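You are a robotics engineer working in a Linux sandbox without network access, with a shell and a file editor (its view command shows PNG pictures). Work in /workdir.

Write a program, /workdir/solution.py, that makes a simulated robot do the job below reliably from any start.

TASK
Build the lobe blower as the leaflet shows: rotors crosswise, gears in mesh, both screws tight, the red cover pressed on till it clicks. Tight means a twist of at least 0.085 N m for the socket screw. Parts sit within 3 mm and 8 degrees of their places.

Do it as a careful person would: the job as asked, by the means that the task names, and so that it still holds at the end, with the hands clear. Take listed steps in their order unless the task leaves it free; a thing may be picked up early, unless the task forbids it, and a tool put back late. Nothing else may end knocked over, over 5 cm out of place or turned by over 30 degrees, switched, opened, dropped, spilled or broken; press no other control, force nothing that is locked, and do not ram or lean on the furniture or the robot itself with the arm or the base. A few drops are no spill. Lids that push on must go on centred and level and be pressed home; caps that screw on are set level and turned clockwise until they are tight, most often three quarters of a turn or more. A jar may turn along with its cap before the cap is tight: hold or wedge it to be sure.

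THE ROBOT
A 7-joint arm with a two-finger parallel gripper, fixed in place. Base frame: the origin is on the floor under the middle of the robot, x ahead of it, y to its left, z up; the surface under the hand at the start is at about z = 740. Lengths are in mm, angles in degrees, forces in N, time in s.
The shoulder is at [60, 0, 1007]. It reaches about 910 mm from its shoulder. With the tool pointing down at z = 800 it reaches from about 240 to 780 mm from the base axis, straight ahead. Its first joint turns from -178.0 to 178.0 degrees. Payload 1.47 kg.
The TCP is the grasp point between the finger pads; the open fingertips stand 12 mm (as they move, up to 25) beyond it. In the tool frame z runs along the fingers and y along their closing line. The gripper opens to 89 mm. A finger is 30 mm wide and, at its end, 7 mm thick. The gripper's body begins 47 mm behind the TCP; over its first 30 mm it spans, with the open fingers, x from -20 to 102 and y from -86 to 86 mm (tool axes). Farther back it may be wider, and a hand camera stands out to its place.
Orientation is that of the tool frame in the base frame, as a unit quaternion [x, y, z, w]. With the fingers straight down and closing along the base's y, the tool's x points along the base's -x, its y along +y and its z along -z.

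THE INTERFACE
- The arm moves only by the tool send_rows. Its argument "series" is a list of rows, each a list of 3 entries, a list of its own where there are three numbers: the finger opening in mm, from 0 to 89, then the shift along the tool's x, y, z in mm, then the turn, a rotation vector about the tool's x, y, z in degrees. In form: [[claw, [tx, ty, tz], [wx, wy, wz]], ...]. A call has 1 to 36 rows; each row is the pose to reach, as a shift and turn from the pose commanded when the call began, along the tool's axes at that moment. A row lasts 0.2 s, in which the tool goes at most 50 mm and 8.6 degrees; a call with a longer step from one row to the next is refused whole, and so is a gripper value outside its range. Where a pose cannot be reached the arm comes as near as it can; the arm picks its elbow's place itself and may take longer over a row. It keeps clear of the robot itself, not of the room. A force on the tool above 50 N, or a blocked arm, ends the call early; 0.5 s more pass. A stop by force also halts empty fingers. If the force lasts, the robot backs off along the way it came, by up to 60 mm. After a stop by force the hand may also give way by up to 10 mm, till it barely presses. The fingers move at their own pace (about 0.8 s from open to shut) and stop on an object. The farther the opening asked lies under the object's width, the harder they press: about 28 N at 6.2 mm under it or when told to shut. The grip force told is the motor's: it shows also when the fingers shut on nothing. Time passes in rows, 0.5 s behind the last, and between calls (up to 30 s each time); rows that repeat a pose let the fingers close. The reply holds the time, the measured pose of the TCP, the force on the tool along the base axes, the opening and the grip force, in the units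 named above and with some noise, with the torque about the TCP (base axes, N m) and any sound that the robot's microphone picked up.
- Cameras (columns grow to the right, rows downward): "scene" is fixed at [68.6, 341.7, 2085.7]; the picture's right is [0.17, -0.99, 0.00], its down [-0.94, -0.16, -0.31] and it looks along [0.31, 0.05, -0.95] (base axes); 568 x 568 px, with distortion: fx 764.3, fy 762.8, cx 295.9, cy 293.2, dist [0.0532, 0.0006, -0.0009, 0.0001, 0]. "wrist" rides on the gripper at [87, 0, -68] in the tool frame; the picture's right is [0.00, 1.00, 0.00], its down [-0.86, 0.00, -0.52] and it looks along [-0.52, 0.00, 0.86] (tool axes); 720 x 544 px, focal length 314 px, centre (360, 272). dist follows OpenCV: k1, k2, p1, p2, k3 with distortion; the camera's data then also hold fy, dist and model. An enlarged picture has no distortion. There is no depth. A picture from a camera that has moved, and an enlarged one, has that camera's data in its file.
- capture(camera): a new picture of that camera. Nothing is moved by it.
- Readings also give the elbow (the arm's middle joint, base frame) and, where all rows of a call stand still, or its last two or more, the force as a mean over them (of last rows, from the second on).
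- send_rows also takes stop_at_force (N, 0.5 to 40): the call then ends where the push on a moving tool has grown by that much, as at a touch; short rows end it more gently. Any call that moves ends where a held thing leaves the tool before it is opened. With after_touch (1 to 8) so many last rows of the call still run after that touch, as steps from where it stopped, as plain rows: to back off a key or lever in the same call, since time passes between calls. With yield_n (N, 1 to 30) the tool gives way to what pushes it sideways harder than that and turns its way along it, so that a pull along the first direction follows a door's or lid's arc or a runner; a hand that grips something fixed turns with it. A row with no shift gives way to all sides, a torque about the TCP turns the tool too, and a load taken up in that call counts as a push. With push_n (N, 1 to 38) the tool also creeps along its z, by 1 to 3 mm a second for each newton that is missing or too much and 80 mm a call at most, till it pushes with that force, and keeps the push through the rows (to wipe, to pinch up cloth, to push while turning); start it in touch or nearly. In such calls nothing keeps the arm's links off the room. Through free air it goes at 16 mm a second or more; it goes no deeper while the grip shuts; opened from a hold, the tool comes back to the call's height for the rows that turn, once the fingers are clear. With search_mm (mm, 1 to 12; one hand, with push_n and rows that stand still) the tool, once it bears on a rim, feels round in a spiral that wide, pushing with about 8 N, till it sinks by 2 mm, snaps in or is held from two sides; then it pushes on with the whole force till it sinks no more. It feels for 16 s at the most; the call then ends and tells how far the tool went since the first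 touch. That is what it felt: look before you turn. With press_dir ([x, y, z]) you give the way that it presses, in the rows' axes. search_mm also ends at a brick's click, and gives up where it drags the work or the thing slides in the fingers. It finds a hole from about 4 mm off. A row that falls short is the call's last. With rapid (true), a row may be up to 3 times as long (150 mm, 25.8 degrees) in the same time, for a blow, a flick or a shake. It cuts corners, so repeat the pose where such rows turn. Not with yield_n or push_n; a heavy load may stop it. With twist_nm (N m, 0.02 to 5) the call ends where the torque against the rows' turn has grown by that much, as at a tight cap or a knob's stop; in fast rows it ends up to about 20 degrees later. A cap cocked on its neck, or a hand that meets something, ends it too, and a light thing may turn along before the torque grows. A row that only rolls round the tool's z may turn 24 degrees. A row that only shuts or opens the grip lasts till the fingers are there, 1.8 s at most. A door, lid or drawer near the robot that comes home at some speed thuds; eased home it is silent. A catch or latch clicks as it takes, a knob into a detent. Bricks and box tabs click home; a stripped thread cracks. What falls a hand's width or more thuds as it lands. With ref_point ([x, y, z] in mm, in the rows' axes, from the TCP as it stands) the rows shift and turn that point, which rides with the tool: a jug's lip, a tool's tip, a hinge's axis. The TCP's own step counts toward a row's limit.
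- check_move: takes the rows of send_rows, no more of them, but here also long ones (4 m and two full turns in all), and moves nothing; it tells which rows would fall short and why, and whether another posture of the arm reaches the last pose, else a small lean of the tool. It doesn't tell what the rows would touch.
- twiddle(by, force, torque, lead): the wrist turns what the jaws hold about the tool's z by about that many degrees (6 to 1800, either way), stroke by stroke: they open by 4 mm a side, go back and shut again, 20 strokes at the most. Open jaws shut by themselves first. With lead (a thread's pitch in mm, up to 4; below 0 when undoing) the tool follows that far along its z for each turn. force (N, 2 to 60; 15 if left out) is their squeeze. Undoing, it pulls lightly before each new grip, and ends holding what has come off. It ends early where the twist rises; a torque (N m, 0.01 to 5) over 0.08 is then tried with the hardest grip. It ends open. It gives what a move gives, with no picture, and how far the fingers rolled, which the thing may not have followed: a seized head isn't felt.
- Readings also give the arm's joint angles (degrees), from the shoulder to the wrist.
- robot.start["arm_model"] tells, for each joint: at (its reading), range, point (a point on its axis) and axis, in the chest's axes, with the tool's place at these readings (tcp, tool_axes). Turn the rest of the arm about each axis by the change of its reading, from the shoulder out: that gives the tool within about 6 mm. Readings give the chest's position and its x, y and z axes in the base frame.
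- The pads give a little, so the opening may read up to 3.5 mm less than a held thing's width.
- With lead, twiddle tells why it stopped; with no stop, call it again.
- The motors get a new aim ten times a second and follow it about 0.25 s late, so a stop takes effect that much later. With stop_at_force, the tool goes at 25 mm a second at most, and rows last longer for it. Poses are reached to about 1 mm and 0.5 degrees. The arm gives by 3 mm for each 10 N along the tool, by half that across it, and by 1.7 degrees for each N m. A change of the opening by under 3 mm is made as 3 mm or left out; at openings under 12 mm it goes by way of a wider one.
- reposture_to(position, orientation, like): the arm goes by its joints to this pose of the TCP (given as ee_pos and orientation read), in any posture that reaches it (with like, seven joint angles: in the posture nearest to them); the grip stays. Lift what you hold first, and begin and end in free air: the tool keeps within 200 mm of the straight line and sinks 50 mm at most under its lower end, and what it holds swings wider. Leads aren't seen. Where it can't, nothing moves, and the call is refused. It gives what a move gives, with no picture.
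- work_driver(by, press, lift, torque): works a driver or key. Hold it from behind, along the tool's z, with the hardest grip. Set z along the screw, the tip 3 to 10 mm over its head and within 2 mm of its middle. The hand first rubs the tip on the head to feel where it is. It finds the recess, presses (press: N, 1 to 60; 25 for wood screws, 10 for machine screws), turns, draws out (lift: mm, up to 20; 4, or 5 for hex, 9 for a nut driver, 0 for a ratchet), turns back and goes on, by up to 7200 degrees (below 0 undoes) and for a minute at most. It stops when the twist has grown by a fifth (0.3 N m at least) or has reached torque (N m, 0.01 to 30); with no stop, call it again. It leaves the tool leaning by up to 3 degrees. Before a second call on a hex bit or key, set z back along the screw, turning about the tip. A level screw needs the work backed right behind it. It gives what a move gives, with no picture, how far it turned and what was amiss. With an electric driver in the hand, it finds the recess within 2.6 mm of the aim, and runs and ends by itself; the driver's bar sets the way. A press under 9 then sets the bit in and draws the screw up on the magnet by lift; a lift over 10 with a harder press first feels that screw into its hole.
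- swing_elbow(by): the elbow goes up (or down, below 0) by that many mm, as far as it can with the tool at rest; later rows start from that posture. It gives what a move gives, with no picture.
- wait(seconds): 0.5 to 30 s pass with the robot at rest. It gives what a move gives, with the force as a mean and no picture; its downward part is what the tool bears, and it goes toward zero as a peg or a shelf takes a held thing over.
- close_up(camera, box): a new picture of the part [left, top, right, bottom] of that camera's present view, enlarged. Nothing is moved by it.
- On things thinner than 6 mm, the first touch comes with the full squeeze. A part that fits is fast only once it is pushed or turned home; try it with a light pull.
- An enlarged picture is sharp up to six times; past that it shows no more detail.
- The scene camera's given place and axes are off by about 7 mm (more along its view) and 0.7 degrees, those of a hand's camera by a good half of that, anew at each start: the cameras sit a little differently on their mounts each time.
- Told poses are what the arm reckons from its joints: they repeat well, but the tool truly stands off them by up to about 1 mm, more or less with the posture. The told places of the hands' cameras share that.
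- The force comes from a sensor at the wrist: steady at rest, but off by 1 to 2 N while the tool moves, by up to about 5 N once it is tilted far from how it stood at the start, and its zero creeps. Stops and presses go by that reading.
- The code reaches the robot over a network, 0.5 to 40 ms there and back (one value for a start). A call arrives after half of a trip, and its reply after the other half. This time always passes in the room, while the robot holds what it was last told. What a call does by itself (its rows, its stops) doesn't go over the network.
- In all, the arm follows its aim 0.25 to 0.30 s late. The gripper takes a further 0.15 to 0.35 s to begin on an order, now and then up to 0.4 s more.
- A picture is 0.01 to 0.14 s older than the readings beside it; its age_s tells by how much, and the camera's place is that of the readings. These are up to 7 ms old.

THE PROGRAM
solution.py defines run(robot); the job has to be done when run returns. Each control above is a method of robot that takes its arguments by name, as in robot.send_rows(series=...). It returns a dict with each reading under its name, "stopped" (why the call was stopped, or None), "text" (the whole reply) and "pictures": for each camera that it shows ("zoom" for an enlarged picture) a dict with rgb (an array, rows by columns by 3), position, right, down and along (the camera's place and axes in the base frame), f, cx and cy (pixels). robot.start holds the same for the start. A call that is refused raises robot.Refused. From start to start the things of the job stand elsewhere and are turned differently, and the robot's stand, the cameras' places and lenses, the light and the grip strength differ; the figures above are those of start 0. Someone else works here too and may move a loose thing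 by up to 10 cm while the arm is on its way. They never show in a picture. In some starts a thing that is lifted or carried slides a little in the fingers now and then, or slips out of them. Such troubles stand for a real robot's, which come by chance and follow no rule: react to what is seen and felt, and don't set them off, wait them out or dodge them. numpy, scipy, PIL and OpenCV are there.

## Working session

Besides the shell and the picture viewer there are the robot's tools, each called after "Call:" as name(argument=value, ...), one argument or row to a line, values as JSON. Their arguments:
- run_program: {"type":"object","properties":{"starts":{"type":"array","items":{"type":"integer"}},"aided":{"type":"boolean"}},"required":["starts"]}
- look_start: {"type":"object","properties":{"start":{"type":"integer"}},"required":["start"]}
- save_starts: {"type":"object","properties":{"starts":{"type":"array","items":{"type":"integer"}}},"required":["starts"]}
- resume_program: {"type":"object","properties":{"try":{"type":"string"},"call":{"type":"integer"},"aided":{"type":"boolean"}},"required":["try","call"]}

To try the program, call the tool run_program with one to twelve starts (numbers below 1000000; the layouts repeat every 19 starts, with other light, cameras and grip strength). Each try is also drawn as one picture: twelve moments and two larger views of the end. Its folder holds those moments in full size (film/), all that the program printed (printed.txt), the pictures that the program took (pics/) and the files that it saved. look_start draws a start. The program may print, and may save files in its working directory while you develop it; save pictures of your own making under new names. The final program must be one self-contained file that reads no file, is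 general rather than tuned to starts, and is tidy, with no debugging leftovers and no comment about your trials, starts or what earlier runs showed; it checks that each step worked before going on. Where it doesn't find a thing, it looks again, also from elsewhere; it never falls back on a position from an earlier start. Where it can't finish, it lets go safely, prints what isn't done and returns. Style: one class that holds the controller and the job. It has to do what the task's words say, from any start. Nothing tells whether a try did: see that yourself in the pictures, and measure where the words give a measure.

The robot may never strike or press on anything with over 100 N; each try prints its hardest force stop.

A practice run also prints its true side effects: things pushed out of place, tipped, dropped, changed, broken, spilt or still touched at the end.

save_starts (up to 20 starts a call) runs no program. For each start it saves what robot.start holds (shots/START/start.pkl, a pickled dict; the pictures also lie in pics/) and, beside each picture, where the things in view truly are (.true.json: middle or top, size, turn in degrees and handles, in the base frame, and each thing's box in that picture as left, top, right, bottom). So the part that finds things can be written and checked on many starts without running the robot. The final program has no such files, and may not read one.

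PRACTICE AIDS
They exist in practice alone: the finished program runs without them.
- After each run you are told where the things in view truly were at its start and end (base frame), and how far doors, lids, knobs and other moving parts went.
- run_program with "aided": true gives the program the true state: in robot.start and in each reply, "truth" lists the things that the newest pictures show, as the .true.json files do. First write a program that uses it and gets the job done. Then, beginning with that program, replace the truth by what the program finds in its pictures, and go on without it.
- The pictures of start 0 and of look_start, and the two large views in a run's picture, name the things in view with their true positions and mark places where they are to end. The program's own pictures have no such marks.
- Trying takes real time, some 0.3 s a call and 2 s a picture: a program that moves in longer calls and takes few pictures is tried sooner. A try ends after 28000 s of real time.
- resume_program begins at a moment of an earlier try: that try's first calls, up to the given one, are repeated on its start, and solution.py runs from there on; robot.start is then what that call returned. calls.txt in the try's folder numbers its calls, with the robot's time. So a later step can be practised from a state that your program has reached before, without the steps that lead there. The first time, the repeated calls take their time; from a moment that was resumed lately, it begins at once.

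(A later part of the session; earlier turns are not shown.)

Call:
run_program(
  starts=[2,7,0,1,3,4,8,12,13,14],
  aided=true,
)

```text
start 2: the program ran to its end; ended at 1390 s after 966 calls; force stops 1, the hardest at 50 N; side effects: none; picture: runs/022_start2/film.png
truly, at the start (base frame, mm): blower base plate middle [449.0, 283.0, 752.0], turned -108.0 degrees; rotor casing middle [244.0, 398.0, 758.0], turned -62.0 degrees; head plate middle [607.0, -51.0, 749.0], turned 9.0 degrees; sealed bearing middle [365.0, 377.0, 747.0], turned -45.0 degrees; sealed bearing middle [317.0, 199.0, 747.0], turned 147.0 degrees; dowel pin middle [339.0, 467.0, 781.0], turned -45.0 degrees; lobe rotor middle [53.0, 542.0, 785.0], turned 12.0 degrees; timing gear middle [637.0, 91.0, 748.0], turned 32.0 degrees; sealed bearing middle [101.0, 417.0, 747.0], turned -97.0 degrees; sealed bearing middle [169.0, 506.0, 747.0], turned -146.0 degrees; dowel pin middle [368.0, 438.0, 781.0], turned -45.0 degrees; lobe rotor middle [292.0, 635.0, 785.0], turned -122.0 degrees; timing gear middle [755.0, -77.0, 748.0], turned -166.0 degrees; socket screw middle [668.0, 152.0, 775.0], turned -45.0 degrees; socket screw middle [697.0, 124.0, 775.0], turned -45.0 degrees; gear cover middle [521.0, 61.0, 759.0], turned 119.0 degrees
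truly, at the end (base frame, mm): blower base plate middle [448.0, 283.0, 752.0], turned -108.0 degrees; rotor casing middle [449.0, 283.0, 783.0], turned -108.0 degrees; head plate middle [449.0, 282.0, 811.0], turned 72.0 degrees; lobe rotor middle [444.0, 267.0, 798.0], turned -18.0 degrees; timing gear middle [637.0, 91.0, 748.0], turned 32.0 degrees; sealed bearing middle [101.0, 417.0, 747.0], turned -97.0 degrees; sealed bearing middle [169.0, 506.0, 747.0], turned -146.0 degrees; lobe rotor middle [454.0, 298.0, 798.0], turned -108.0 degrees; timing gear middle [755.0, -77.0, 748.0], turned -166.0 degrees; gear cover middle [521.0, 61.0, 759.0], turned 119.0 degrees
Giving up, as the key is nowhere to be seen. Not done: tighten a screw, tighten a screw, put the key back, fit

start 7: the program ran to its end; ended at 2177 s after 1541 calls; force stops 0; side effects: none; picture: runs/022_start7/film.png
truly, at the start (base frame, mm): blower base plate middle [504.0, 306.0, 752.0], turned 70.0 degrees; rotor casing middle [270.0, 318.0, 758.0], turned -125.0 degrees; head plate middle [354.0, 176.0, 749.0], turned 8.0 degrees; sealed bearing middle [315.0, 571.0, 747.0], turned 56.0 degrees; sealed bearing middle [91.0, 447.0, 747.0], turned 88.0 degrees; dowel pin middle [304.0, 502.0, 781.0], turned -45.0 degrees; lobe rotor middle [430.0, 432.0, 785.0], turned -20.0 degrees; timing gear middle [484.0, 91.0, 748.0], turned 113.0 degrees; sealed bearing middle [239.0, 204.0, 747.0], turned -92.0 degrees; sealed bearing middle [68.0, 617.0, 747.0], turned -125.0 degrees; dowel pin middle [332.0, 474.0, 781.0], turned -45.0 degrees; lobe rotor middle [367.0, 642.0, 785.0], turned 165.0 degrees; timing gear middle [660.0, -154.0, 748.0], turned -48.0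 degrees; socket screw middle [633.0, 187.0, 775.0], turned -45.0 degrees; socket screw middle [661.0, 159.0, 775.0], turned -45.0 degrees; gear cover middle [528.0, 10.0, 759.0], turned -131.0 degrees
truly, at the end (base frame, mm): blower base plate middle [503.0, 305.0, 752.0], turned 70.0 degrees; rotor casing middle [503.0, 306.0, 783.0], turned -111.0 degrees; head plate middle [504.0, 306.0, 811.0], turned 70.0 degrees; dowel pin middle [536.0, 350.0, 786.0], turned -65.0 degrees; timing gear middle [497.0, 291.0, 835.0], turned 70.0 degrees; sealed bearing middle [509.0, 321.0, 819.0], turned -161.0 degrees; dowel pin middle [471.0, 261.0, 786.0], turned -110.0 degrees; lobe rotor middle [509.0, 321.0, 798.0], turned 160.0 degrees; timing gear middle [671.0, -175.0, 748.0], turned 111.0 degrees; socket screw middle [508.0, 360.0, 787.0], turned 178.0 degrees; gear cover middle [528.0, 10.0, 759.0], turned -131.0 degrees; hex key middle [705.0, 112.0, 802.0], turned 45.0 degrees
Giving up, as the gear couldn't be taken. Not done: fit a gear, fit a cover.

start 0: the program ran to its end; ended at 821 s after 619 calls; force stops 0; side effects: none; picture: runs/022_start0/film.png
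truly, at the start (base frame, mm): blower base plate middle [445.0, 297.0, 752.0], turned 134.0 degrees; rotor casing middle [272.0, 377.0, 758.0], turned 134.0 degrees; head plate middle [515.0, 123.0, 749.0], turned 152.0 degrees; sealed bearing middle [391.0, 631.0, 747.0], turned -65.0 degrees; sealed bearing middle [144.0, 577.0, 747.0], turned -161.0 degrees; dowel pin middle [375.0, 573.0, 781.0], turned -45.0 degrees; lobe rotor middle [278.0, 555.0, 785.0], turned -110.0 degrees; timing gear middle [610.0, 22.0, 748.0], turned 64.0 degrees; sealed bearing middle [487.0, 647.0, 747.0], turned -121.0 degrees; sealed bearing middle [428.0, 743.0, 747.0], turned 142.0 degrees; dowel pin middle [403.0, 544.0, 781.0], turned -45.0 degrees; lobe rotor middle [322.0, 433.0, 785.0], turned -138.0 degrees; timing gear middle [613.0, 285.0, 748.0], turned 166.0 degrees; socket screw middle [704.0, 258.0, 775.0], turned -45.0 degrees; socket screw middle [732.0, 230.0, 775.0], turned -45.0 degrees; gear cover middle [525.0, 442.0, 759.0], turned 46.0 degrees
truly, at the end (base frame, mm): blower base plate middle [445.0, 297.0, 752.0], turned 134.0 degrees; rotor casing middle [445.0, 297.0, 783.0], turned 134.0 degrees; head plate middle [515.0, 123.0, 749.0], turned 152.0 degrees; sealed bearing middle [456.0, 286.0, 757.0], turned -81.0 degrees; sealed bearing middle [144.0, 577.0, 747.0], turned -161.0 degrees; dowel pin middle [420.0, 346.0, 786.0], turned -61.0 degrees; lobe rotor middle [350.0, 509.0, 756.0], turned 146.0 degrees; timing gear middle [610.0, 22.0, 748.0], turned 64.0 degrees; sealed bearing middle [434.0, 309.0, 758.0], turned -152.0 degrees; sealed bearing middle [428.0, 743.0, 747.0], turned 142.0 degrees; dowel pin middle [471.0, 249.0, 786.0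], turned -106.0 degrees; lobe rotor middle [456.0, 286.0, 798.0], turned 125.0 degrees; timing gear middle [613.0, 285.0, 748.0], turned 166.0 degrees; socket screw middle [704.0, 258.0, 775.0], turned -45.0 degrees; socket screw middle [732.0, 230.0, 775.0], turned -45.0 degrees; gear cover middle [525.0, 442.0, 759.0], turned 46.0 degrees
Giving up, as the rotor doesn't go home. Not done: fit a rotor, fit a head plate, fit a screw, fit a screw, ti

start 1: the program ran to its end; ended at 699 s after 497 calls; force stops 0; side effects: none; picture: runs/022_start1/film.png
truly, at the start (base frame, mm): blower base plate middle [458.0, 295.0, 752.0], turned -158.0 degrees; rotor casing middle [421.0, 773.0, 758.0], turned -56.0 degrees; head plate middle [600.0, 386.0, 749.0], turned -62.0 degrees; sealed bearing middle [279.0, 493.0, 747.0], turned 168.0 degrees; sealed bearing middle [357.0, 395.0, 747.0], turned 43.0 degrees; dowel pin middle [375.0, 573.0, 781.0], turned -45.0 degrees; lobe rotor middle [526.0, 526.0, 785.0], turned -18.0 degrees; timing gear middle [717.0, 101.0, 748.0], turned 161.0 degrees; sealed bearing middle [321.0, 437.0, 747.0], turned 123.0 degrees; sealed bearing middle [147.0, 546.0, 747.0], turned -74.0 degrees; dowel pin middle [403.0, 544.0, 781.0], turned -45.0 degrees; lobe rotor middle [220.0, 504.0, 785.0], turned 61.0 degrees; timing gear middle [582.0, 99.0, 748.0], turned 14.0 degrees; socket screw middle [704.0, 258.0, 775.0], turned -45.0 degrees; socket screw middle [732.0, 230.0, 775.0], turned -45.0 degrees; gear cover middle [652.0, 3.0, 759.0], turned -128.0 degrees
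truly, at the end (base frame, mm): blower base plate middle [458.0, 295.0, 752.0], turned -158.0 degrees; rotor casing middle [77.0, 759.0, 769.0], turned -154.0 degrees; head plate middle [600.0, 386.0, 749.0], turned -62.0 degrees; sealed bearing middle [279.0, 493.0, 747.0], turned 168.0 degrees; sealed bearing middle [473.0, 302.0, 757.0], turned 81.0 degrees; dowel pin middle [404.0, 289.0, 786.0], turned -67.0 degrees; lobe rotor middle [526.0, 526.0, 785.0], turned -18.0 degrees; timing gear middle [717.0, 101.0, 748.0], turned 161.0 degrees; sealed bearing middle [444.0, 290.0, 758.0], turned 99.0 degrees; sealed bearing middle [147.0, 546.0, 747.0], turned -74.0 degrees; dowel pin middle [513.0, 302.0, 786.0], turned -97.0 degrees; lobe rotor middle [220.0, 504.0, 785.0], turned 61.0 degrees; timing gear middle [582.0, 99.0, 748.0], turned 14.0 degrees; socket screw middle [704.0, 258.0, 775.0], turned -45.0 degrees; socket screw middle [732.0, 230.0, 775.0], turned -45.0 degrees; gear cover middle [652.0, 3.0, 759.0], turned -128.0 degrees
Giving up, as the casing is nowhere to be seen. Not done: fit a casing, fit a rotor, fit a rotor, fit a head p

start 3: the program ran to its end; ended at 14571 s after 10668 calls; force stops 1, the hardest at 50 N; side effects: lb key is still touched; picture: runs/022_start3/film.png
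truly, at the start (base frame, mm): blower base plate middle [504.0, 224.0, 752.0], turned -46.0 degrees; rotor casing middle [376.0, 324.0, 758.0], turned 79.0 degrees; head plate middle [745.0, -123.0, 749.0], turned 102.0 degrees; sealed bearing middle [249.0, 625.0, 747.0], turned 146.0 degrees; sealed bearing middle [172.0, 510.0, 747.0], turned -94.0 degrees; dowel pin middle [410.0, 467.0, 781.0], turned -45.0 degrees; lobe rotor middle [168.0, 417.0, 785.0], turned 96.0 degrees; timing gear middle [551.0, 50.0, 748.0], turned 83.0 degrees; sealed bearing middle [227.0, 328.0, 747.0], turned -39.0 degrees; sealed bearing middle [274.0, 354.0, 747.0], turned 125.0 degrees; dowel pin middle [438.0, 438.0, 781.0], turned -45.0 degrees; lobe rotor middle [348.0, 645.0, 785.0], turned 2.0 degrees; timing gear middle [673.0, -42.0, 748.0], turned -163.0 degrees; socket screw middle [739.0, 152.0, 775.0], turned -45.0 degrees; socket screw middle [767.0, 124.0, 775.0], turned -45.0 degrees; gear cover middle [566.0, 394.0, 759.0], turned -94.0 degrees
truly, at the end (base frame, mm): blower base plate middle [504.0, 224.0, 752.0], turned -46.0 degrees; rotor casing middle [503.0, 224.0, 783.0], turned -46.0 degrees; head plate middle [503.0, 223.0, 811.0], turned -46.0 degrees; sealed bearing middle [249.0, 625.0, 747.0], turned 146.0 degrees; sealed bearing middle [172.0, 510.0, 747.0], turned -94.0 degrees; dowel pin middle [478.0, 273.0, 786.0], turned -61.0 degrees; lobe rotor middle [515.0, 213.0, 798.0], turned 134.0 degrees; timing gear middle [551.0, 50.0, 748.0], turned 83.0 degrees; dowel pin middle [529.0, 175.0, 786.0], turned -121.0 degrees; lobe rotor middle [492.0, 236.0, 798.0], turned 43.0 degrees; timing gear middle [673.0, -42.0, 748.0], turned -163.0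 degrees; socket screw middle [456.0, 252.0, 787.0], turned -63.0 degrees; gear cover middle [566.0, 394.0, 759.0], turned -94.0 degrees; hex key middle [547.0, 199.0, 911.0], turned -28.0 degrees; leaflet middle [795.0, 419.0, 873.0], turned -48.0 degrees
Giving up, as the key doesn't take the screw. Not done: tighten a screw, tighten a screw, put the key back, fi
The hand stays where it is, as there is no place to put the key.

start 4: the program ran to its end; ended at 1593 s after 1160 calls; force stops 0; side effects: none; picture: runs/022_start4/film.png
truly, at the start (base frame, mm): blower base plate middle [469.0, -6.0, 752.0], turned 96.0 degrees; rotor casing middle [388.0, 214.0, 758.0], turned 23.0 degrees; head plate middle [314.0, -200.0, 749.0], turned -119.0 degrees; sealed bearing middle [321.0, 363.0, 747.0], turned 109.0 degrees; sealed bearing middle [412.0, 328.0, 747.0], turned 135.0 degrees; dowel pin middle [520.0, 240.0, 781.0], turned -90.0 degrees; lobe rotor middle [295.0, 313.0, 785.0], turned 165.0 degrees; timing gear middle [501.0, -139.0, 748.0], turned 76.0 degrees; sealed bearing middle [648.0, 308.0, 747.0], turned -14.0 degrees; sealed bearing middle [337.0, 34.0, 747.0], turned -80.0 degrees; dowel pin middle [520.0, 200.0, 781.0], turned -90.0 degrees; lobe rotor middle [645.0, 377.0, 785.0], turned 46.0 degrees; timing gear middle [290.0, -47.0, 748.0], turned -92.0 degrees; socket screw middle [530.0, -215.0, 775.0], turned -90.0 degrees; socket screw middle [530.0, -255.0, 775.0], turned -90.0 degrees; gear cover middle [453.0, -320.0, 759.0], turned 92.0 degrees
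truly, at the end (base frame, mm): blower base plate middle [469.0, -6.0, 752.0], turned 96.0 degrees; rotor casing middle [468.0, -7.0, 783.0], turned -84.0 degrees; head plate middle [468.0, -6.0, 811.0], turned -84.0 degrees; dowel pin middle [459.0, -61.0, 786.0], turned -144.0 degrees; socket screw middle [489.0, -57.0, 787.0], turned -7.0 degrees; gear cover middle [468.0, -6.0, 831.0], turned 96.0 degrees; leaflet middle [708.0, -21.0, 873.0], turned -89.0 degrees; hex key middle [530.0, -320.0, 802.0], turned 0.0 degrees
The blower is built.

start 8: the program ran to its end; ended at 7125 s after 5354 calls; force stops 0; side effects: none; picture: runs/022_start8/film.png
truly, at the start (base frame, mm): blower base plate middle [437.0, 336.0, 752.0], turned 42.0 degrees; rotor casing middle [264.0, 412.0, 758.0], turned -48.0 degrees; head plate middle [591.0, 196.0, 749.0], turned 53.0 degrees; sealed bearing middle [338.0, 434.0, 747.0], turned -5.0 degrees; sealed bearing middle [143.0, 518.0, 747.0], turned -123.0 degrees; dowel pin middle [375.0, 573.0, 781.0], turned -45.0 degrees; lobe rotor middle [228.0, 612.0, 785.0], turned 62.0 degrees; timing gear middle [721.0, 318.0, 748.0], turned -17.0 degrees; sealed bearing middle [283.0, 765.0, 747.0], turned -131.0 degrees; sealed bearing middle [163.0, 458.0, 747.0], turned -19.0 degrees; dowel pin middle [403.0, 544.0, 781.0], turned -45.0 degrees; lobe rotor middle [498.0, 466.0, 785.0], turned -130.0 degrees; timing gear middle [522.0, 87.0, 748.0], turned 158.0 degrees; socket screw middle [704.0, 258.0, 775.0], turned -45.0 degrees; socket screw middle [732.0, 230.0, 775.0], turned -45.0 degrees; gear cover middle [717.0, 99.0, 759.0], turned 51.0 degrees
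truly, at the end (base frame, mm): blower base plate middle [436.0, 336.0, 752.0], turned 42.0 degrees; rotor casing middle [437.0, 336.0, 783.0], turned -138.0 degrees; head plate middle [437.0, 336.0, 811.0], turned 42.0 degrees; sealed bearing middle [143.0, 518.0, 747.0], turned -123.0 degrees; dowel pin middle [486.0, 360.0, 786.0], turned -63.0 degrees; lobe rotor middle [448.0, 347.0, 798.0], turned -48.0 degrees; timing gear middle [721.0, 318.0, 748.0], turned -17.0 degrees; sealed bearing middle [283.0, 765.0, 747.0], turned -131.0 degrees; dowel pin middle [387.0, 312.0, 786.0], turned -93.0 degrees; lobe rotor middle [425.0, 325.0, 798.0], turned -135.0 degrees; timing gear middle [522.0, 87.0, 748.0], turned 158.0 degrees; socket screw middle [407.0, 290.0, 787.0], turned -1.0 degrees; socket screw middle [466.0, 383.0, 787.0], turned 150.0 degrees; gear cover middle [717.0, 99.0, 759.0], turned 51.0 degrees; hex key middle [281.0, 229.0, 747.0], turned 146.0 degrees
Giving up, as there is no way to take the key. Not done: tighten a screw, tighten a screw, put the key back, f

start 12: the program ran to its end; ended at 6846 s after 4987 calls; force stops 0; side effects: none; picture: runs/022_start12/film.png
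truly, at the start (base frame, mm): blower base plate middle [461.0, 329.0, 752.0], turned 41.0 degrees; rotor casing middle [465.0, 590.0, 758.0], turned -42.0 degrees; head plate middle [627.0, 385.0, 749.0], turned -22.0 degrees; sealed bearing middle [313.0, 463.0, 747.0], turned -131.0 degrees; sealed bearing middle [575.0, 491.0, 747.0], turned 47.0 degrees; dowel pin middle [410.0, 537.0, 781.0], turned -45.0 degrees; lobe rotor middle [377.0, 417.0, 785.0], turned 141.0 degrees; timing gear middle [604.0, 209.0, 748.0], turned 131.0 degrees; sealed bearing middle [171.0, 563.0, 747.0], turned -86.0 degrees; sealed bearing middle [262.0, 538.0, 747.0], turned -39.0 degrees; dowel pin middle [438.0, 509.0, 781.0], turned -45.0 degrees; lobe rotor middle [324.0, 785.0, 785.0], turned -162.0 degrees; timing gear middle [478.0, 169.0, 748.0], turned -20.0 degrees; socket screw middle [739.0, 223.0, 775.0], turned -45.0 degrees; socket screw middle [767.0, 194.0, 775.0], turned -45.0 degrees; gear cover middle [649.0, 52.0, 759.0], turned -124.0 degrees
truly, at the end (base frame, mm): blower base plate middle [461.0, 329.0, 752.0], turned 41.0 degrees; rotor casing middle [460.0, 328.0, 783.0], turned 41.0 degrees; head plate middle [461.0, 328.0, 811.0], turned 41.0 degrees; lobe rotor middle [473.0, 339.0, 798.0], turned 41.0 degrees; timing gear middle [604.0, 209.0, 748.0], turned 131.0 degrees; sealed bearing middle [171.0, 563.0, 747.0], turned -86.0 degrees; sealed bearing middle [262.0, 538.0, 747.0], turned -39.0 degrees; dowel pin middle [510.0, 352.0, 786.0], turned -93.0 degrees; lobe rotor middle [449.0, 318.0, 798.0], turned 132.0 degrees; timing gear middle [478.0, 169.0, 748.0], turned -20.0 degrees; socket screw middle [491.0, 375.0, 787.0], turned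 10.0 degrees; gear cover middle [649.0, 52.0, 759.0], turned -124.0 degrees; hex key middle [464.0, 409.0, 783.0], turned -177.0 degrees; leaflet middle [779.0, 545.0, 873.0], turned -40.0 degrees
Giving up, as the key is nowhere to be seen. Not done: tighten a screw, tighten a screw, put the key back, fit

start 13: the program ran to its end; ended at 1922 s after 1384 calls; force stops 0; side effects: lb key is still touched; picture: runs/022_start13/film.png
truly, at the start (base frame, mm): blower base plate middle [653.0, 334.0, 752.0], turned -36.0 degrees; rotor casing middle [303.0, 354.0, 758.0], turned -76.0 degrees; head plate middle [434.0, 192.0, 749.0], turned -20.0 degrees; sealed bearing middle [509.0, 382.0, 747.0], turned -129.0 degrees; sealed bearing middle [247.0, 550.0, 747.0], turned 154.0 degrees; dowel pin middle [410.0, 537.0, 781.0], turned -45.0 degrees; lobe rotor middle [163.0, 590.0, 785.0], turned 97.0 degrees; timing gear middle [583.0, 162.0, 748.0], turned -116.0 degrees; sealed bearing middle [369.0, 417.0, 747.0], turned 170.0 degrees; sealed bearing middle [222.0, 458.0, 747.0], turned -43.0 degrees; dowel pin middle [438.0, 509.0, 781.0], turned -45.0 degrees; lobe rotor middle [336.0, 514.0, 785.0], turned -17.0 degrees; timing gear middle [591.0, 76.0, 748.0], turned -12.0 degrees; socket screw middle [739.0, 223.0, 775.0], turned -45.0 degrees; socket screw middle [767.0, 194.0, 775.0], turned -45.0 degrees; gear cover middle [833.0, 11.0, 759.0], turned -7.0 degrees
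truly, at the end (base frame, mm): blower base plate middle [623.0, 319.0, 752.0], turned -36.0 degrees; rotor casing middle [623.0, 320.0, 783.0], turned 144.0 degrees; head plate middle [623.0, 320.0, 811.0], turned -36.0 degrees; sealed bearing middle [247.0, 550.0, 747.0], turned 154.0 degrees; dowel pin middle [657.0, 277.0, 786.0], turned -81.0 degrees; lobe rotor middle [636.0, 310.0, 798.0], turned -125.0 degrees; timing gear middle [583.0, 162.0, 748.0], turned -116.0 degrees; sealed bearing middle [222.0, 458.0, 747.0], turned -43.0 degrees; dowel pin middle [589.0, 363.0, 786.0], turned -97.0 degrees; lobe rotor middle [610.0, 329.0, 798.0], turned -36.0 degrees; timing gear middle [591.0, 76.0, 748.0], turned -12.0 degrees; socket screw middle [571.0, 338.0, 787.0], turned 123.0 degrees; socket screw middle [674.0, 300.0, 787.0], turned -5.0 degrees; gear cover middle [833.0, 11.0, 759.0], turned -7.0 degrees; hex key middle [808.0, 147.0, 829.0], turned 46.0 degrees; leaflet middle [749.0, 546.0, 873.0], turned -43.0 degrees
Giving up, as the key doesn't come down. Not done: put the key back, fit a bearing, fit a bearing, fit a gear,
The hand stays where it is, as the key doesn't come down.

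start 14: the program ran to its end; ended at 1967 s after 1526 calls; force stops 1, the hardest at 50 N; side effects: none; picture: runs/022_start14/film.png
truly, at the start (base frame, mm): blower base plate middle [514.0, 217.0, 752.0], turned -137.0 degrees; rotor casing middle [132.0, 476.0, 758.0], turned -140.0 degrees; head plate middle [307.0, 198.0, 749.0], turned 165.0 degrees; sealed bearing middle [374.0, 373.0, 747.0], turned 157.0 degrees; sealed bearing middle [370.0, 263.0, 747.0], turned 59.0 degrees; dowel pin middle [304.0, 502.0, 781.0], turned -45.0 degrees; lobe rotor middle [250.0, 436.0, 785.0], turned -56.0 degrees; timing gear middle [811.0, 87.0, 748.0], turned -15.0 degrees; sealed bearing middle [111.0, 661.0, 747.0], turned -106.0 degrees; sealed bearing middle [345.0, 298.0, 747.0], turned 122.0 degrees; dowel pin middle [332.0, 474.0, 781.0], turned -45.0 degrees; lobe rotor middle [90.0, 545.0, 785.0], turned -162.0 degrees; timing gear middle [797.0, -86.0, 748.0], turned -42.0 degrees; socket screw middle [633.0, 187.0, 775.0], turned -45.0 degrees; socket screw middle [661.0, 159.0, 775.0], turned -45.0 degrees; gear cover middle [564.0, 28.0, 759.0], turned -102.0 degrees
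truly, at the end (base frame, mm): blower base plate middle [514.0, 217.0, 752.0], turned -137.0 degrees; rotor casing middle [514.0, 217.0, 783.0], turned 43.0 degrees; head plate middle [515.0, 217.0, 811.0], turned -138.0 degrees; dowel pin middle [465.0, 192.0, 786.0], turned -77.0 degrees; dowel pin middle [563.0, 242.0, 791.0], turned 43.0 degrees; socket screw middle [543.0, 264.0, 787.0], turned -30.0 degrees; socket screw middle [485.0, 170.0, 787.0], turned -149.0 degrees; gear cover middle [515.0, 217.0, 831.0], turned -137.0 degrees; hex key middle [707.0, 112.0, 802.0], turned 45.0 degrees; leaflet middle [539.0, 558.0, 873.0], turned -43.0 degrees
The blower is built.
```

```bash
cd /workdir; ls; ls src dev runs | head -100; wc -l src/*.py
```

```text
dev
pics
runs
shots
solution.py
src
start0
dev:
ba.py
build.sh
dbg.py
dry.py
e1.py
e2.py
e3.py
e4.py
e5.py
eye5.pkl
kin_t.py
lg.sh
lib0.py
lie.py
lie2.py
log.py
meas.py
meas2.py
mont.py
off.py
pv.py
s0.py
s1.py
s2.py
s3.py
s4.py
sub.py
t1.py
t2.py
t3.py
t4.py
t5.py
v0.py
x1.py
x2.py
x3.py
x4.py
x5.py
x6.py
x7.py
xlib.py

runs:
002_start5
003_start5
004_start5
005_start5
006_start5
007_start0
007_start20
007_start21
007_start22
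007_start23
007_start24
007_start25
007_start26
007_start27
007_start28
007_start29
007_start30
008_start5
009_start5
010_start5
011_start5
012_start5
013_start5
014_start5
015_start5
016_start5
017_start5
018_start5
019_start5
020_start5
021_start2
021_start5
021_start7
022_start0
022_start1
022_start12
022_start13
022_start14
022_start2
022_start3
022_start4
022_start7
022_start8

src:
a_geom.py
b_models.py
c_vision.py
d_search.py
e_class.py
f_look.py
g_job.py
h_run.py
  236 src/a_geom.py
  106 src/b_models.py
  190 src/c_vision.py
  234 src/d_search.py
  308 src/e_class.py
  197 src/f_look.py
  351 src/g_job.py
    4 src/h_run.py
 1626 total
```

```bash
cd /workdir; cat src/g_job.py
```

```text
    # -------------------------------------------------------------------------- handling

    def attempt(self, action, *arguments, tries=5):
        """Does a step, and takes it up again from a safe pose each time that something goes wrong."""
        for left in reversed(range(tries)):
            try:
                return action(*arguments)
            except (RuntimeError, self.robot.Refused) as trouble:
                if not left:
                    raise
                print(f"Trying again, as {trouble}.")
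                self.back_off()

    def back_off(self):
        """Frees the hand and takes it up, with what it holds."""
        self.aim = self.tool
        try:
            if not self.held:
                self.set_opening(max(self.opening, self.reply["opening"] + 6))
            self.rise()
        except RuntimeError as trouble:
            print(f"Backing off again, as {trouble}.")
            self.rise()

    def fetch(self, part, seats, sweep=0):
        """Takes a part so that it can go to all these seats, by way of a handier place if need be."""
        for _ in range(8):
            if self.held:
                if self.held is part and self.fitting and all(
                        self.best_seat(part.kind, seat, self.grip, self.width, self.cloud(), sweep)[0] > 0
                        for seat in seats):
                    return
                self.park()
            if part.lost:
                self.find(part)
            planned = part.pose
            index, opening = self.choose_grasp(part, seats, sweep)
            goal = part.pose @ inv(GRASPS[part.kind][index].grip)
            top = self.above(goal)
            self.opening = opening
            self.travel(next(self.free([self.above(goal @ flat(z=-apart(goal, top)[0]))]), top))
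            if not self.spot(part):
                self.find(part)
            elif all(np.less(apart(planned, part.pose), (3, 5))):
                self.grasp(part, index)
        raise RuntimeError(f"the {part.kind} couldn't be taken")

    def grasp(self, part, index):
        """Comes straight down on a part, takes hold of it and lifts it."""
        grasp = GRASPS[part.kind][index]
        goal = part.pose @ inv(grasp.grip)
        part.failed.append(index)
        if apart(part.pose, part.home)[0] < 8:
            part.home = flat(*part.pose[:3, 3], yaw_of(part.pose))
        self.travel(self.above(goal))
        self.straight(shifted(goal, 2 * UP), 5, stop_at_force=6)
        if self.tool[2, 3] > goal[2, 3] + 5:
            raise RuntimeError(f"the fingers met something over the {part.kind}")
        self.settle(goal, 0.6)
        self.set_opening(0)
        if not -4.5 < self.reply["opening"] - grasp.width < 3:
            raise RuntimeError(f"the fingers missed the {part.kind}")
        self.held, self.width, self.fitting = part, grasp.width, grasp.fits
        self.grip = shifted(grasp.grip, (inv(self.tool) @ part.pose - grasp.grip)[:3, 3] * (1, 0, 1))
        self.rise()
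        self.measure_grip()

    def holding(self, pose, foot):
        """The tool's pose that has the held part over a pose, with its foot at this height over the bench."""
        return shifted(pose, (self.table + foot - pose[2, 3]) * UP) @ inv(self.grip)

    def hover(self, pose, foot):
        """Brings the held part straight down to just over a height; tells the load on the tool there."""
        goal = self.holding(pose, foot + 3)
        self.travel(self.above(goal, self.load()))
        self.straight(shifted(goal, UP), 5, stop_at_force=6)
        if self.tool[2, 3] > goal[2, 3] + 4:
            raise RuntimeError(f"the {self.held.kind} met something on its way down")
        self.settle(goal)
        return self.rest()

    def lower(self, pose, gates, feel=6, push=6, twist=0):
        """Puts the held part down at a pose, feeling its way in at each gate; tells how far short it stays."""
        foot = pose[2, 3] - self.table
        tare = self.hover(pose, [*gates, foot][0])
        for gate, below in zip(gates, [*gates[1:], foot]):
            for count, nudge in enumerate(nudges(twist, gate == gates[0])):
                if count:
                    self.straight(shifted(self.tool, 2 * UP))
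                    self.straight(self.holding(pose @ nudge, gate + 2))
                if self.press(self.holding(pose @ nudge, gate - 3.5), feel, tare) < 1.5:
                    break
            else:
                raise RuntimeError(f"the {self.held.kind} doesn't go in")
            pose = pose @ nudge
            if gate - below > 10 and push < 15:
                self.straight(self.holding(pose, below + 3), 3, stop_at_force=5)
        short = self.press(self.holding(pose, foot - 1.5), push, tare) - 1.5
        self.ease(tare)
        return short

    def release(self):
        """Opens the fingers and takes them up and away."""
        part, self.held = self.held, None
        part.failed = []
        self.set_opening(self.width + 6)
        self.rise()

    def park(self):
        """Stands the held part in its rack or on the bench."""
        part = self.held
        self.measure_grip()
        for lying in (False, True):
            pose = self.parking(part, self.spots(part, lying), self.grip, self.width)
            if pose is not None:
                break
        else:
            raise RuntimeError(f"there is no place to put the {part.kind}")
        gates = (MODELS[RACKS[part.kind]].height,) if part.kind in RACKS and not lying else ()
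        if self.lower(pose, gates, push=4) > 4:
            raise RuntimeError(f"the {part.kind} doesn't come down")
        part.pose = pose
        self.release()

    # -------------------------------------------------------------------------- building

    def sight_base(self, tool):
        """Measures the base and the grip afresh from beside the pose in which the hand is to work."""
        ahead = heading(yaw_of(tool))
        tool = self.above(shifted(tool, (self.base.pose[:3, 3] - tool[:3, 3]) * (1, 1, 0)), self.load())
        places = [(-30, 110), (-30, -110), (-100, 0)]
        if not self.held or MODELS[self.held.kind].solids[0, 3] < 20:
            places.insert(0, (-50, 0))
        poses = [shifted(tool, x * ahead + y * np.cross(UP, ahead) + rise * UP) for rise in (8, 25) for x, y in places]
        for pose in islice(self.free(poses), 2):
            self.travel(pose)
            if self.spot(self.base):
                break
        else:
            self.find(self.base, self.tool[2, 3] - self.table + 40)
        if self.held:
            self.measure_grip()

    def seat_for(self, seat, sweep=0):
        """The pose in which the held part best goes to a seat on the base, after a fresh look at both."""
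        for fresh in (False, True):
            worth, pose = self.best_seat(self.held.kind, self.base.pose @ seat, self.grip, self.width, self.cloud(), sweep)
            if worth < 0:
                raise RuntimeError(f"the {self.held.kind} can't reach its place as it is held")
            if not fresh:
                self.sight_base(pose @ inv(self.grip))
        return pose

    def install(self, step):
        """Puts a part in its place on the base, presses it home and makes sure that it sits there."""
        if step.part is None:
            step.part = min((thing for thing in self.things if thing.kind == step.kind and thing.seat is None),
                            key=lambda thing: (thing.lost, apart(thing.pose, self.base.pose)[0]))
        part = step.part
        if part.seat is None:
            self.fetch(part, [self.base.pose @ step.drop])
            pose = self.seat_for(step.drop)
            self.clicked = False
            short = self.lower(pose, step.gates, step.feel, step.push, step.twist)
            if short > (4 if step.kind == "screw" else 1.5) and step.tips is None:
                if short > 10 or step.kind == "screw" or self.standing(part, step.seat) > 1.3:
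                    raise RuntimeError(f"the {step.kind} doesn't go home")
                short = 0
            if step.kind == "casing":
                self.draw_near()
            part.seat = step.seat
            part.pose = self.base.pose @ shifted(step.drop, max(short, 0) * UP)
            self.release()
        if step.kind == "bearing":
            return self.press_home(part, step.tips)
        if step.kind == "screw":
            self.run_down(part)
        if self.sits(part):
            return
        if step.tips is not None:
            self.press_home(part, step.tips)
        if step.tips is None or not self.sits(part):
            raise RuntimeError(f"the {step.kind} doesn't sit in its place")

    def draw_near(self):
        """Slides the base by the casing towards the robot, if the far screw would be out of the key's reach."""
        azimuth, radius = max((polar(self.base.pose @ flat(*hole))[:2] for hole in SCREW_HOLES), key=lambda p: p[1])
        cloud = self.cloud(*(thing for thing in self.things if thing is self.base or thing.seat is not None))
        for way in np.arange(min(radius - 660, 42), 8, -5):
            shift = -way * heading(azimuth)
            if gap(moved(inv(shifted(self.base.pose, shift)), cloud), MODELS["base"].solids).min() > 12:
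                start = self.tool
                self.straight(shifted(self.aim, shift), 3, stop_at_force=25)
                self.straight(self.tool)
                self.move_base(shifted(self.base.pose, (self.tool[:3, 3] - start[:3, 3]) * (1, 1, 0)))
                return

    def standing(self, part, seat):
        """How far over a seat on the base a part shows from where the hand is; infinite if it doesn't show."""
        seat = self.base.pose @ seat
        view = self.close_up(part, 12)
        rises = np.arange(-2, 16, 0.5)
        rise = rises[match(view, self.eye, part.kind, seat, rises[:, None] * UP, 0.5)[0].argmax()]
        pose, agree = max((fit([view], self.eye, part.kind, shifted(seat, start * UP), (0.4, 0.4, 2, 0.3, 0.3, 1), (1.5, 0.7))
                           for start in (rise, 0)), key=lambda found: found[1])
        return pose[2, 3] - seat[2, 3] if agree > 0.45 else np.inf

    def sits(self, part):
        """Whether a part shows in its place; the cover also has to have clicked."""
        if part.kind == "cover" and not self.clicked:
            return False
        rise = self.standing(part, part.seat)
        if rise > 1.3:
            self.sight_base(self.tool)
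            rise = min(rise, self.standing(part, part.seat))
        if np.isfinite(rise):
            part.pose = self.base.pose @ shifted(part.seat, rise * (rise > 1.3) * UP)
        return rise < (2.5 if part.kind == "rotor" else 1.3)

    def over(self, part, height, yaw, opening):
        """The upright tool pose with the fingertips on a part's axis, this high over the bench."""
        return flat(*part.pose[:2, 3], self.table + height + fingertip(opening), yaw) @ FINGERS_DOWN

    def press_home(self, part, opening):
        """Presses a part down with the fingertips till it bears on its seat."""
        top = part.seat[2, 3] + MODELS[part.kind].height
        goal = self.over(part, top, yaw_of(self.tool), opening)
        near = shifted(goal, (max(part.pose[2, 3] - self.table - part.seat[2, 3], 0) + 4) * UP)
        self.opening = opening
        self.travel(self.above(goal))
        self.rest()
        self.straight(near, 5, stop_at_force=5)
        self.settle(self.aim)
        tare = self.rest()
        self.press(shifted(goal, 0.5 * UP), 44, tare, 1.3)
        force = 44 if part.kind == "cover" and not self.clicked else min(self.wrench[2] - tare[2] + 6, 44)
        short = self.press(shifted(goal, -2.5 * UP), force, tare, 1.3) - 2.5
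        self.ease(tare)
        part.pose = self.base.pose @ shifted(part.seat, max(short, 0) * UP)
        self.rise()
        if short > 1.5:
            raise RuntimeError(f"the {part.kind} doesn't go home")

    # ---------------------------------------------------------------------------- screws

    def roll(self, pose_at, start, end, **options):
        """Runs through the poses for angles from start to end, which differ by a turn about the tool's z."""
        angles = np.linspace(start, end, int(abs(end - start) / 22) + 2)
        return self.send([pose_at(angle) for angle in (*angles[1:], end)], **options)

    def run_down(self, screw):
        """Turns a screw in with the fingers till its head is down, opening them only where they clear the boss."""
        side = yaw_of(self.base.pose) + np.degrees(np.arctan2(SCREW_HOLES[1][1], SCREW_HOLES[1][0] - PITCH))
        stroke, start = max(((stroke, side + turn) for stroke in (90, 180, 270) for turn in range(0, 360, 90)
                             if self.can_turn([self.over(screw, 84, side + turn - part, 10) for part in range(0, stroke + 1, 45)])),
                            default=(0, 0))
        if not stroke:
            raise RuntimeError("the screw is out of the fingers' reach")
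        self.opening = 16.0
        self.travel(self.above(self.over(screw, 84, start, 10)))
        left, stops = min(screw.pose[2, 3] - self.table - screw.seat[2, 3], 8), 0
        while stops < 2 and left > -2.5:
            height = 73.2 + np.clip(left - 1.8, 0, 4)
            self.straight(self.over(screw, height, start, 10), 4, stop_at_force=8)
            self.settle(self.over(screw, height, start, 10), 0.6)
            self.set_opening(0)
            if not 6 < self.reply["opening"] < 13:
                raise RuntimeError("the fingers missed the screw")
            stopped = self.roll(lambda angle: self.over(screw, max(height - (start - angle) / 360, 73), angle, 10),
                                start, start - stroke, twist_nm=0.06)
            turned = (start + 5 - yaw_of(self.tool)) % 360 - 5
            left, stops = left - turned / 360, stops + 1 if stopped and turned < 90 else int(stopped)
            self.set_opening(16)
            self.straight(self.over(screw, 84, start - turned, 10))
            self.roll(lambda angle: self.over(screw, 84, angle, 10), start - turned, start)
        screw.pose = self.base.pose @ screw.seat
        self.rise()

    @staticmethod
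    def can_turn(poses):
        arms = [posture(pose) for pose in poses]
        return all(arms) and abs(np.diff([arm.joints[6] for arm in arms])).max() < 180

    def tighten(self, key, screw):
        """Sets the key into a screw's head and turns it clockwise till the screw is tight."""
        socket = shifted(screw.seat, 56 * UP)
        self.fetch(key, [self.base.pose @ shifted(part.seat, 56 * UP) for part in self.things if part.kind == "screw"],
                   KEY_SWEEP)
        seat = self.seat_for(socket, KEY_SWEEP)
        tare, depth, tries, strokes = self.hover(seat, 79), socket[2, 3], nudges(0, True), 0
        while tries and strokes < 40:
            pose, turned, twist = seat @ tries[0], 0, 0
            self.straight(self.holding(pose, 82))
            self.settle(self.holding(pose, 82), 0.3)
            self.press(self.holding(pose, depth - 1), 4, tare, 1.5)
            rim, engaged = key.pose[2, 3], key.pose[2, 3] - self.table < depth + 1
            while turned < (KEY_SWEEP if engaged else 70) and twist < TIGHT:
                angle = 3 if engaged else 7
                self.turn_key(-angle)
                borne, turned = self.wrench - tare, turned + angle
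                twist = borne[5] + np.cross(self.tool[:3, 3] - key.pose[:3, 3], borne[:3])[2]
                engaged = engaged or twist > 70 or key.pose[2, 3] < min(rim - 1.5, self.table + depth + 1.5)
            self.turn_key(4)
            self.straight(shifted(self.aim, 10 * UP), 4)
            if twist >= TIGHT:
                return self.rise()
            strokes += engaged
            tries = tries if engaged else tries[1:]
        raise RuntimeError("the key doesn't take the screw")

    def turn_key(self, angle):
        axis = flat(*self.held.pose[:3, 3])
        goal = axis @ flat(yaw=angle) @ inv(axis) @ self.aim
        self.send([between(self.aim, goal, 0.5)] + [goal] * 3)

    def put_back(self, key):
        """Returns the key to its rack."""
        if self.held is not key:
            self.fetch(key, [key.home])
        self.park()

    # ------------------------------------------------------------------------------- run

    def build(self):
        """Does the whole job; where it can't, it lets go and prints what is left."""
        lower_works, screws, upper_works = plan()
        tasks = [("find the parts", self.survey, ())]
        tasks += [(f"fit a {step.kind}", self.install, (step,)) for step in lower_works + screws]
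        tasks += [("tighten a screw", lambda step: self.tighten(self.the("key"), step.part), (step,)) for step in screws]
        tasks += [("put the key back", lambda: self.put_back(self.the("key")), ())]
        tasks += [(f"fit a {step.kind}", self.install, (step,)) for step in upper_works]
        for index, (_, action, arguments) in enumerate(tasks):
            try:
                self.attempt(action, *arguments)
            except (RuntimeError, self.robot.Refused) as trouble:
                print(f"Giving up, as {trouble}. Not done: {', '.join(task[0] for task in tasks[index:])}.")
                break
        else:
            print("The blower is built.")
        self.withdraw()

    def withdraw(self):
        """Puts down what is still held and takes the hand clear."""
        try:
            self.back_off()
            if self.held:
                self.attempt(self.park, tries=2)
            self.straight(shifted(self.tool, 60 * UP))
        except (RuntimeError, self.robot.Refused) as trouble:
            print(f"The hand stays where it is, as {trouble}.")
```

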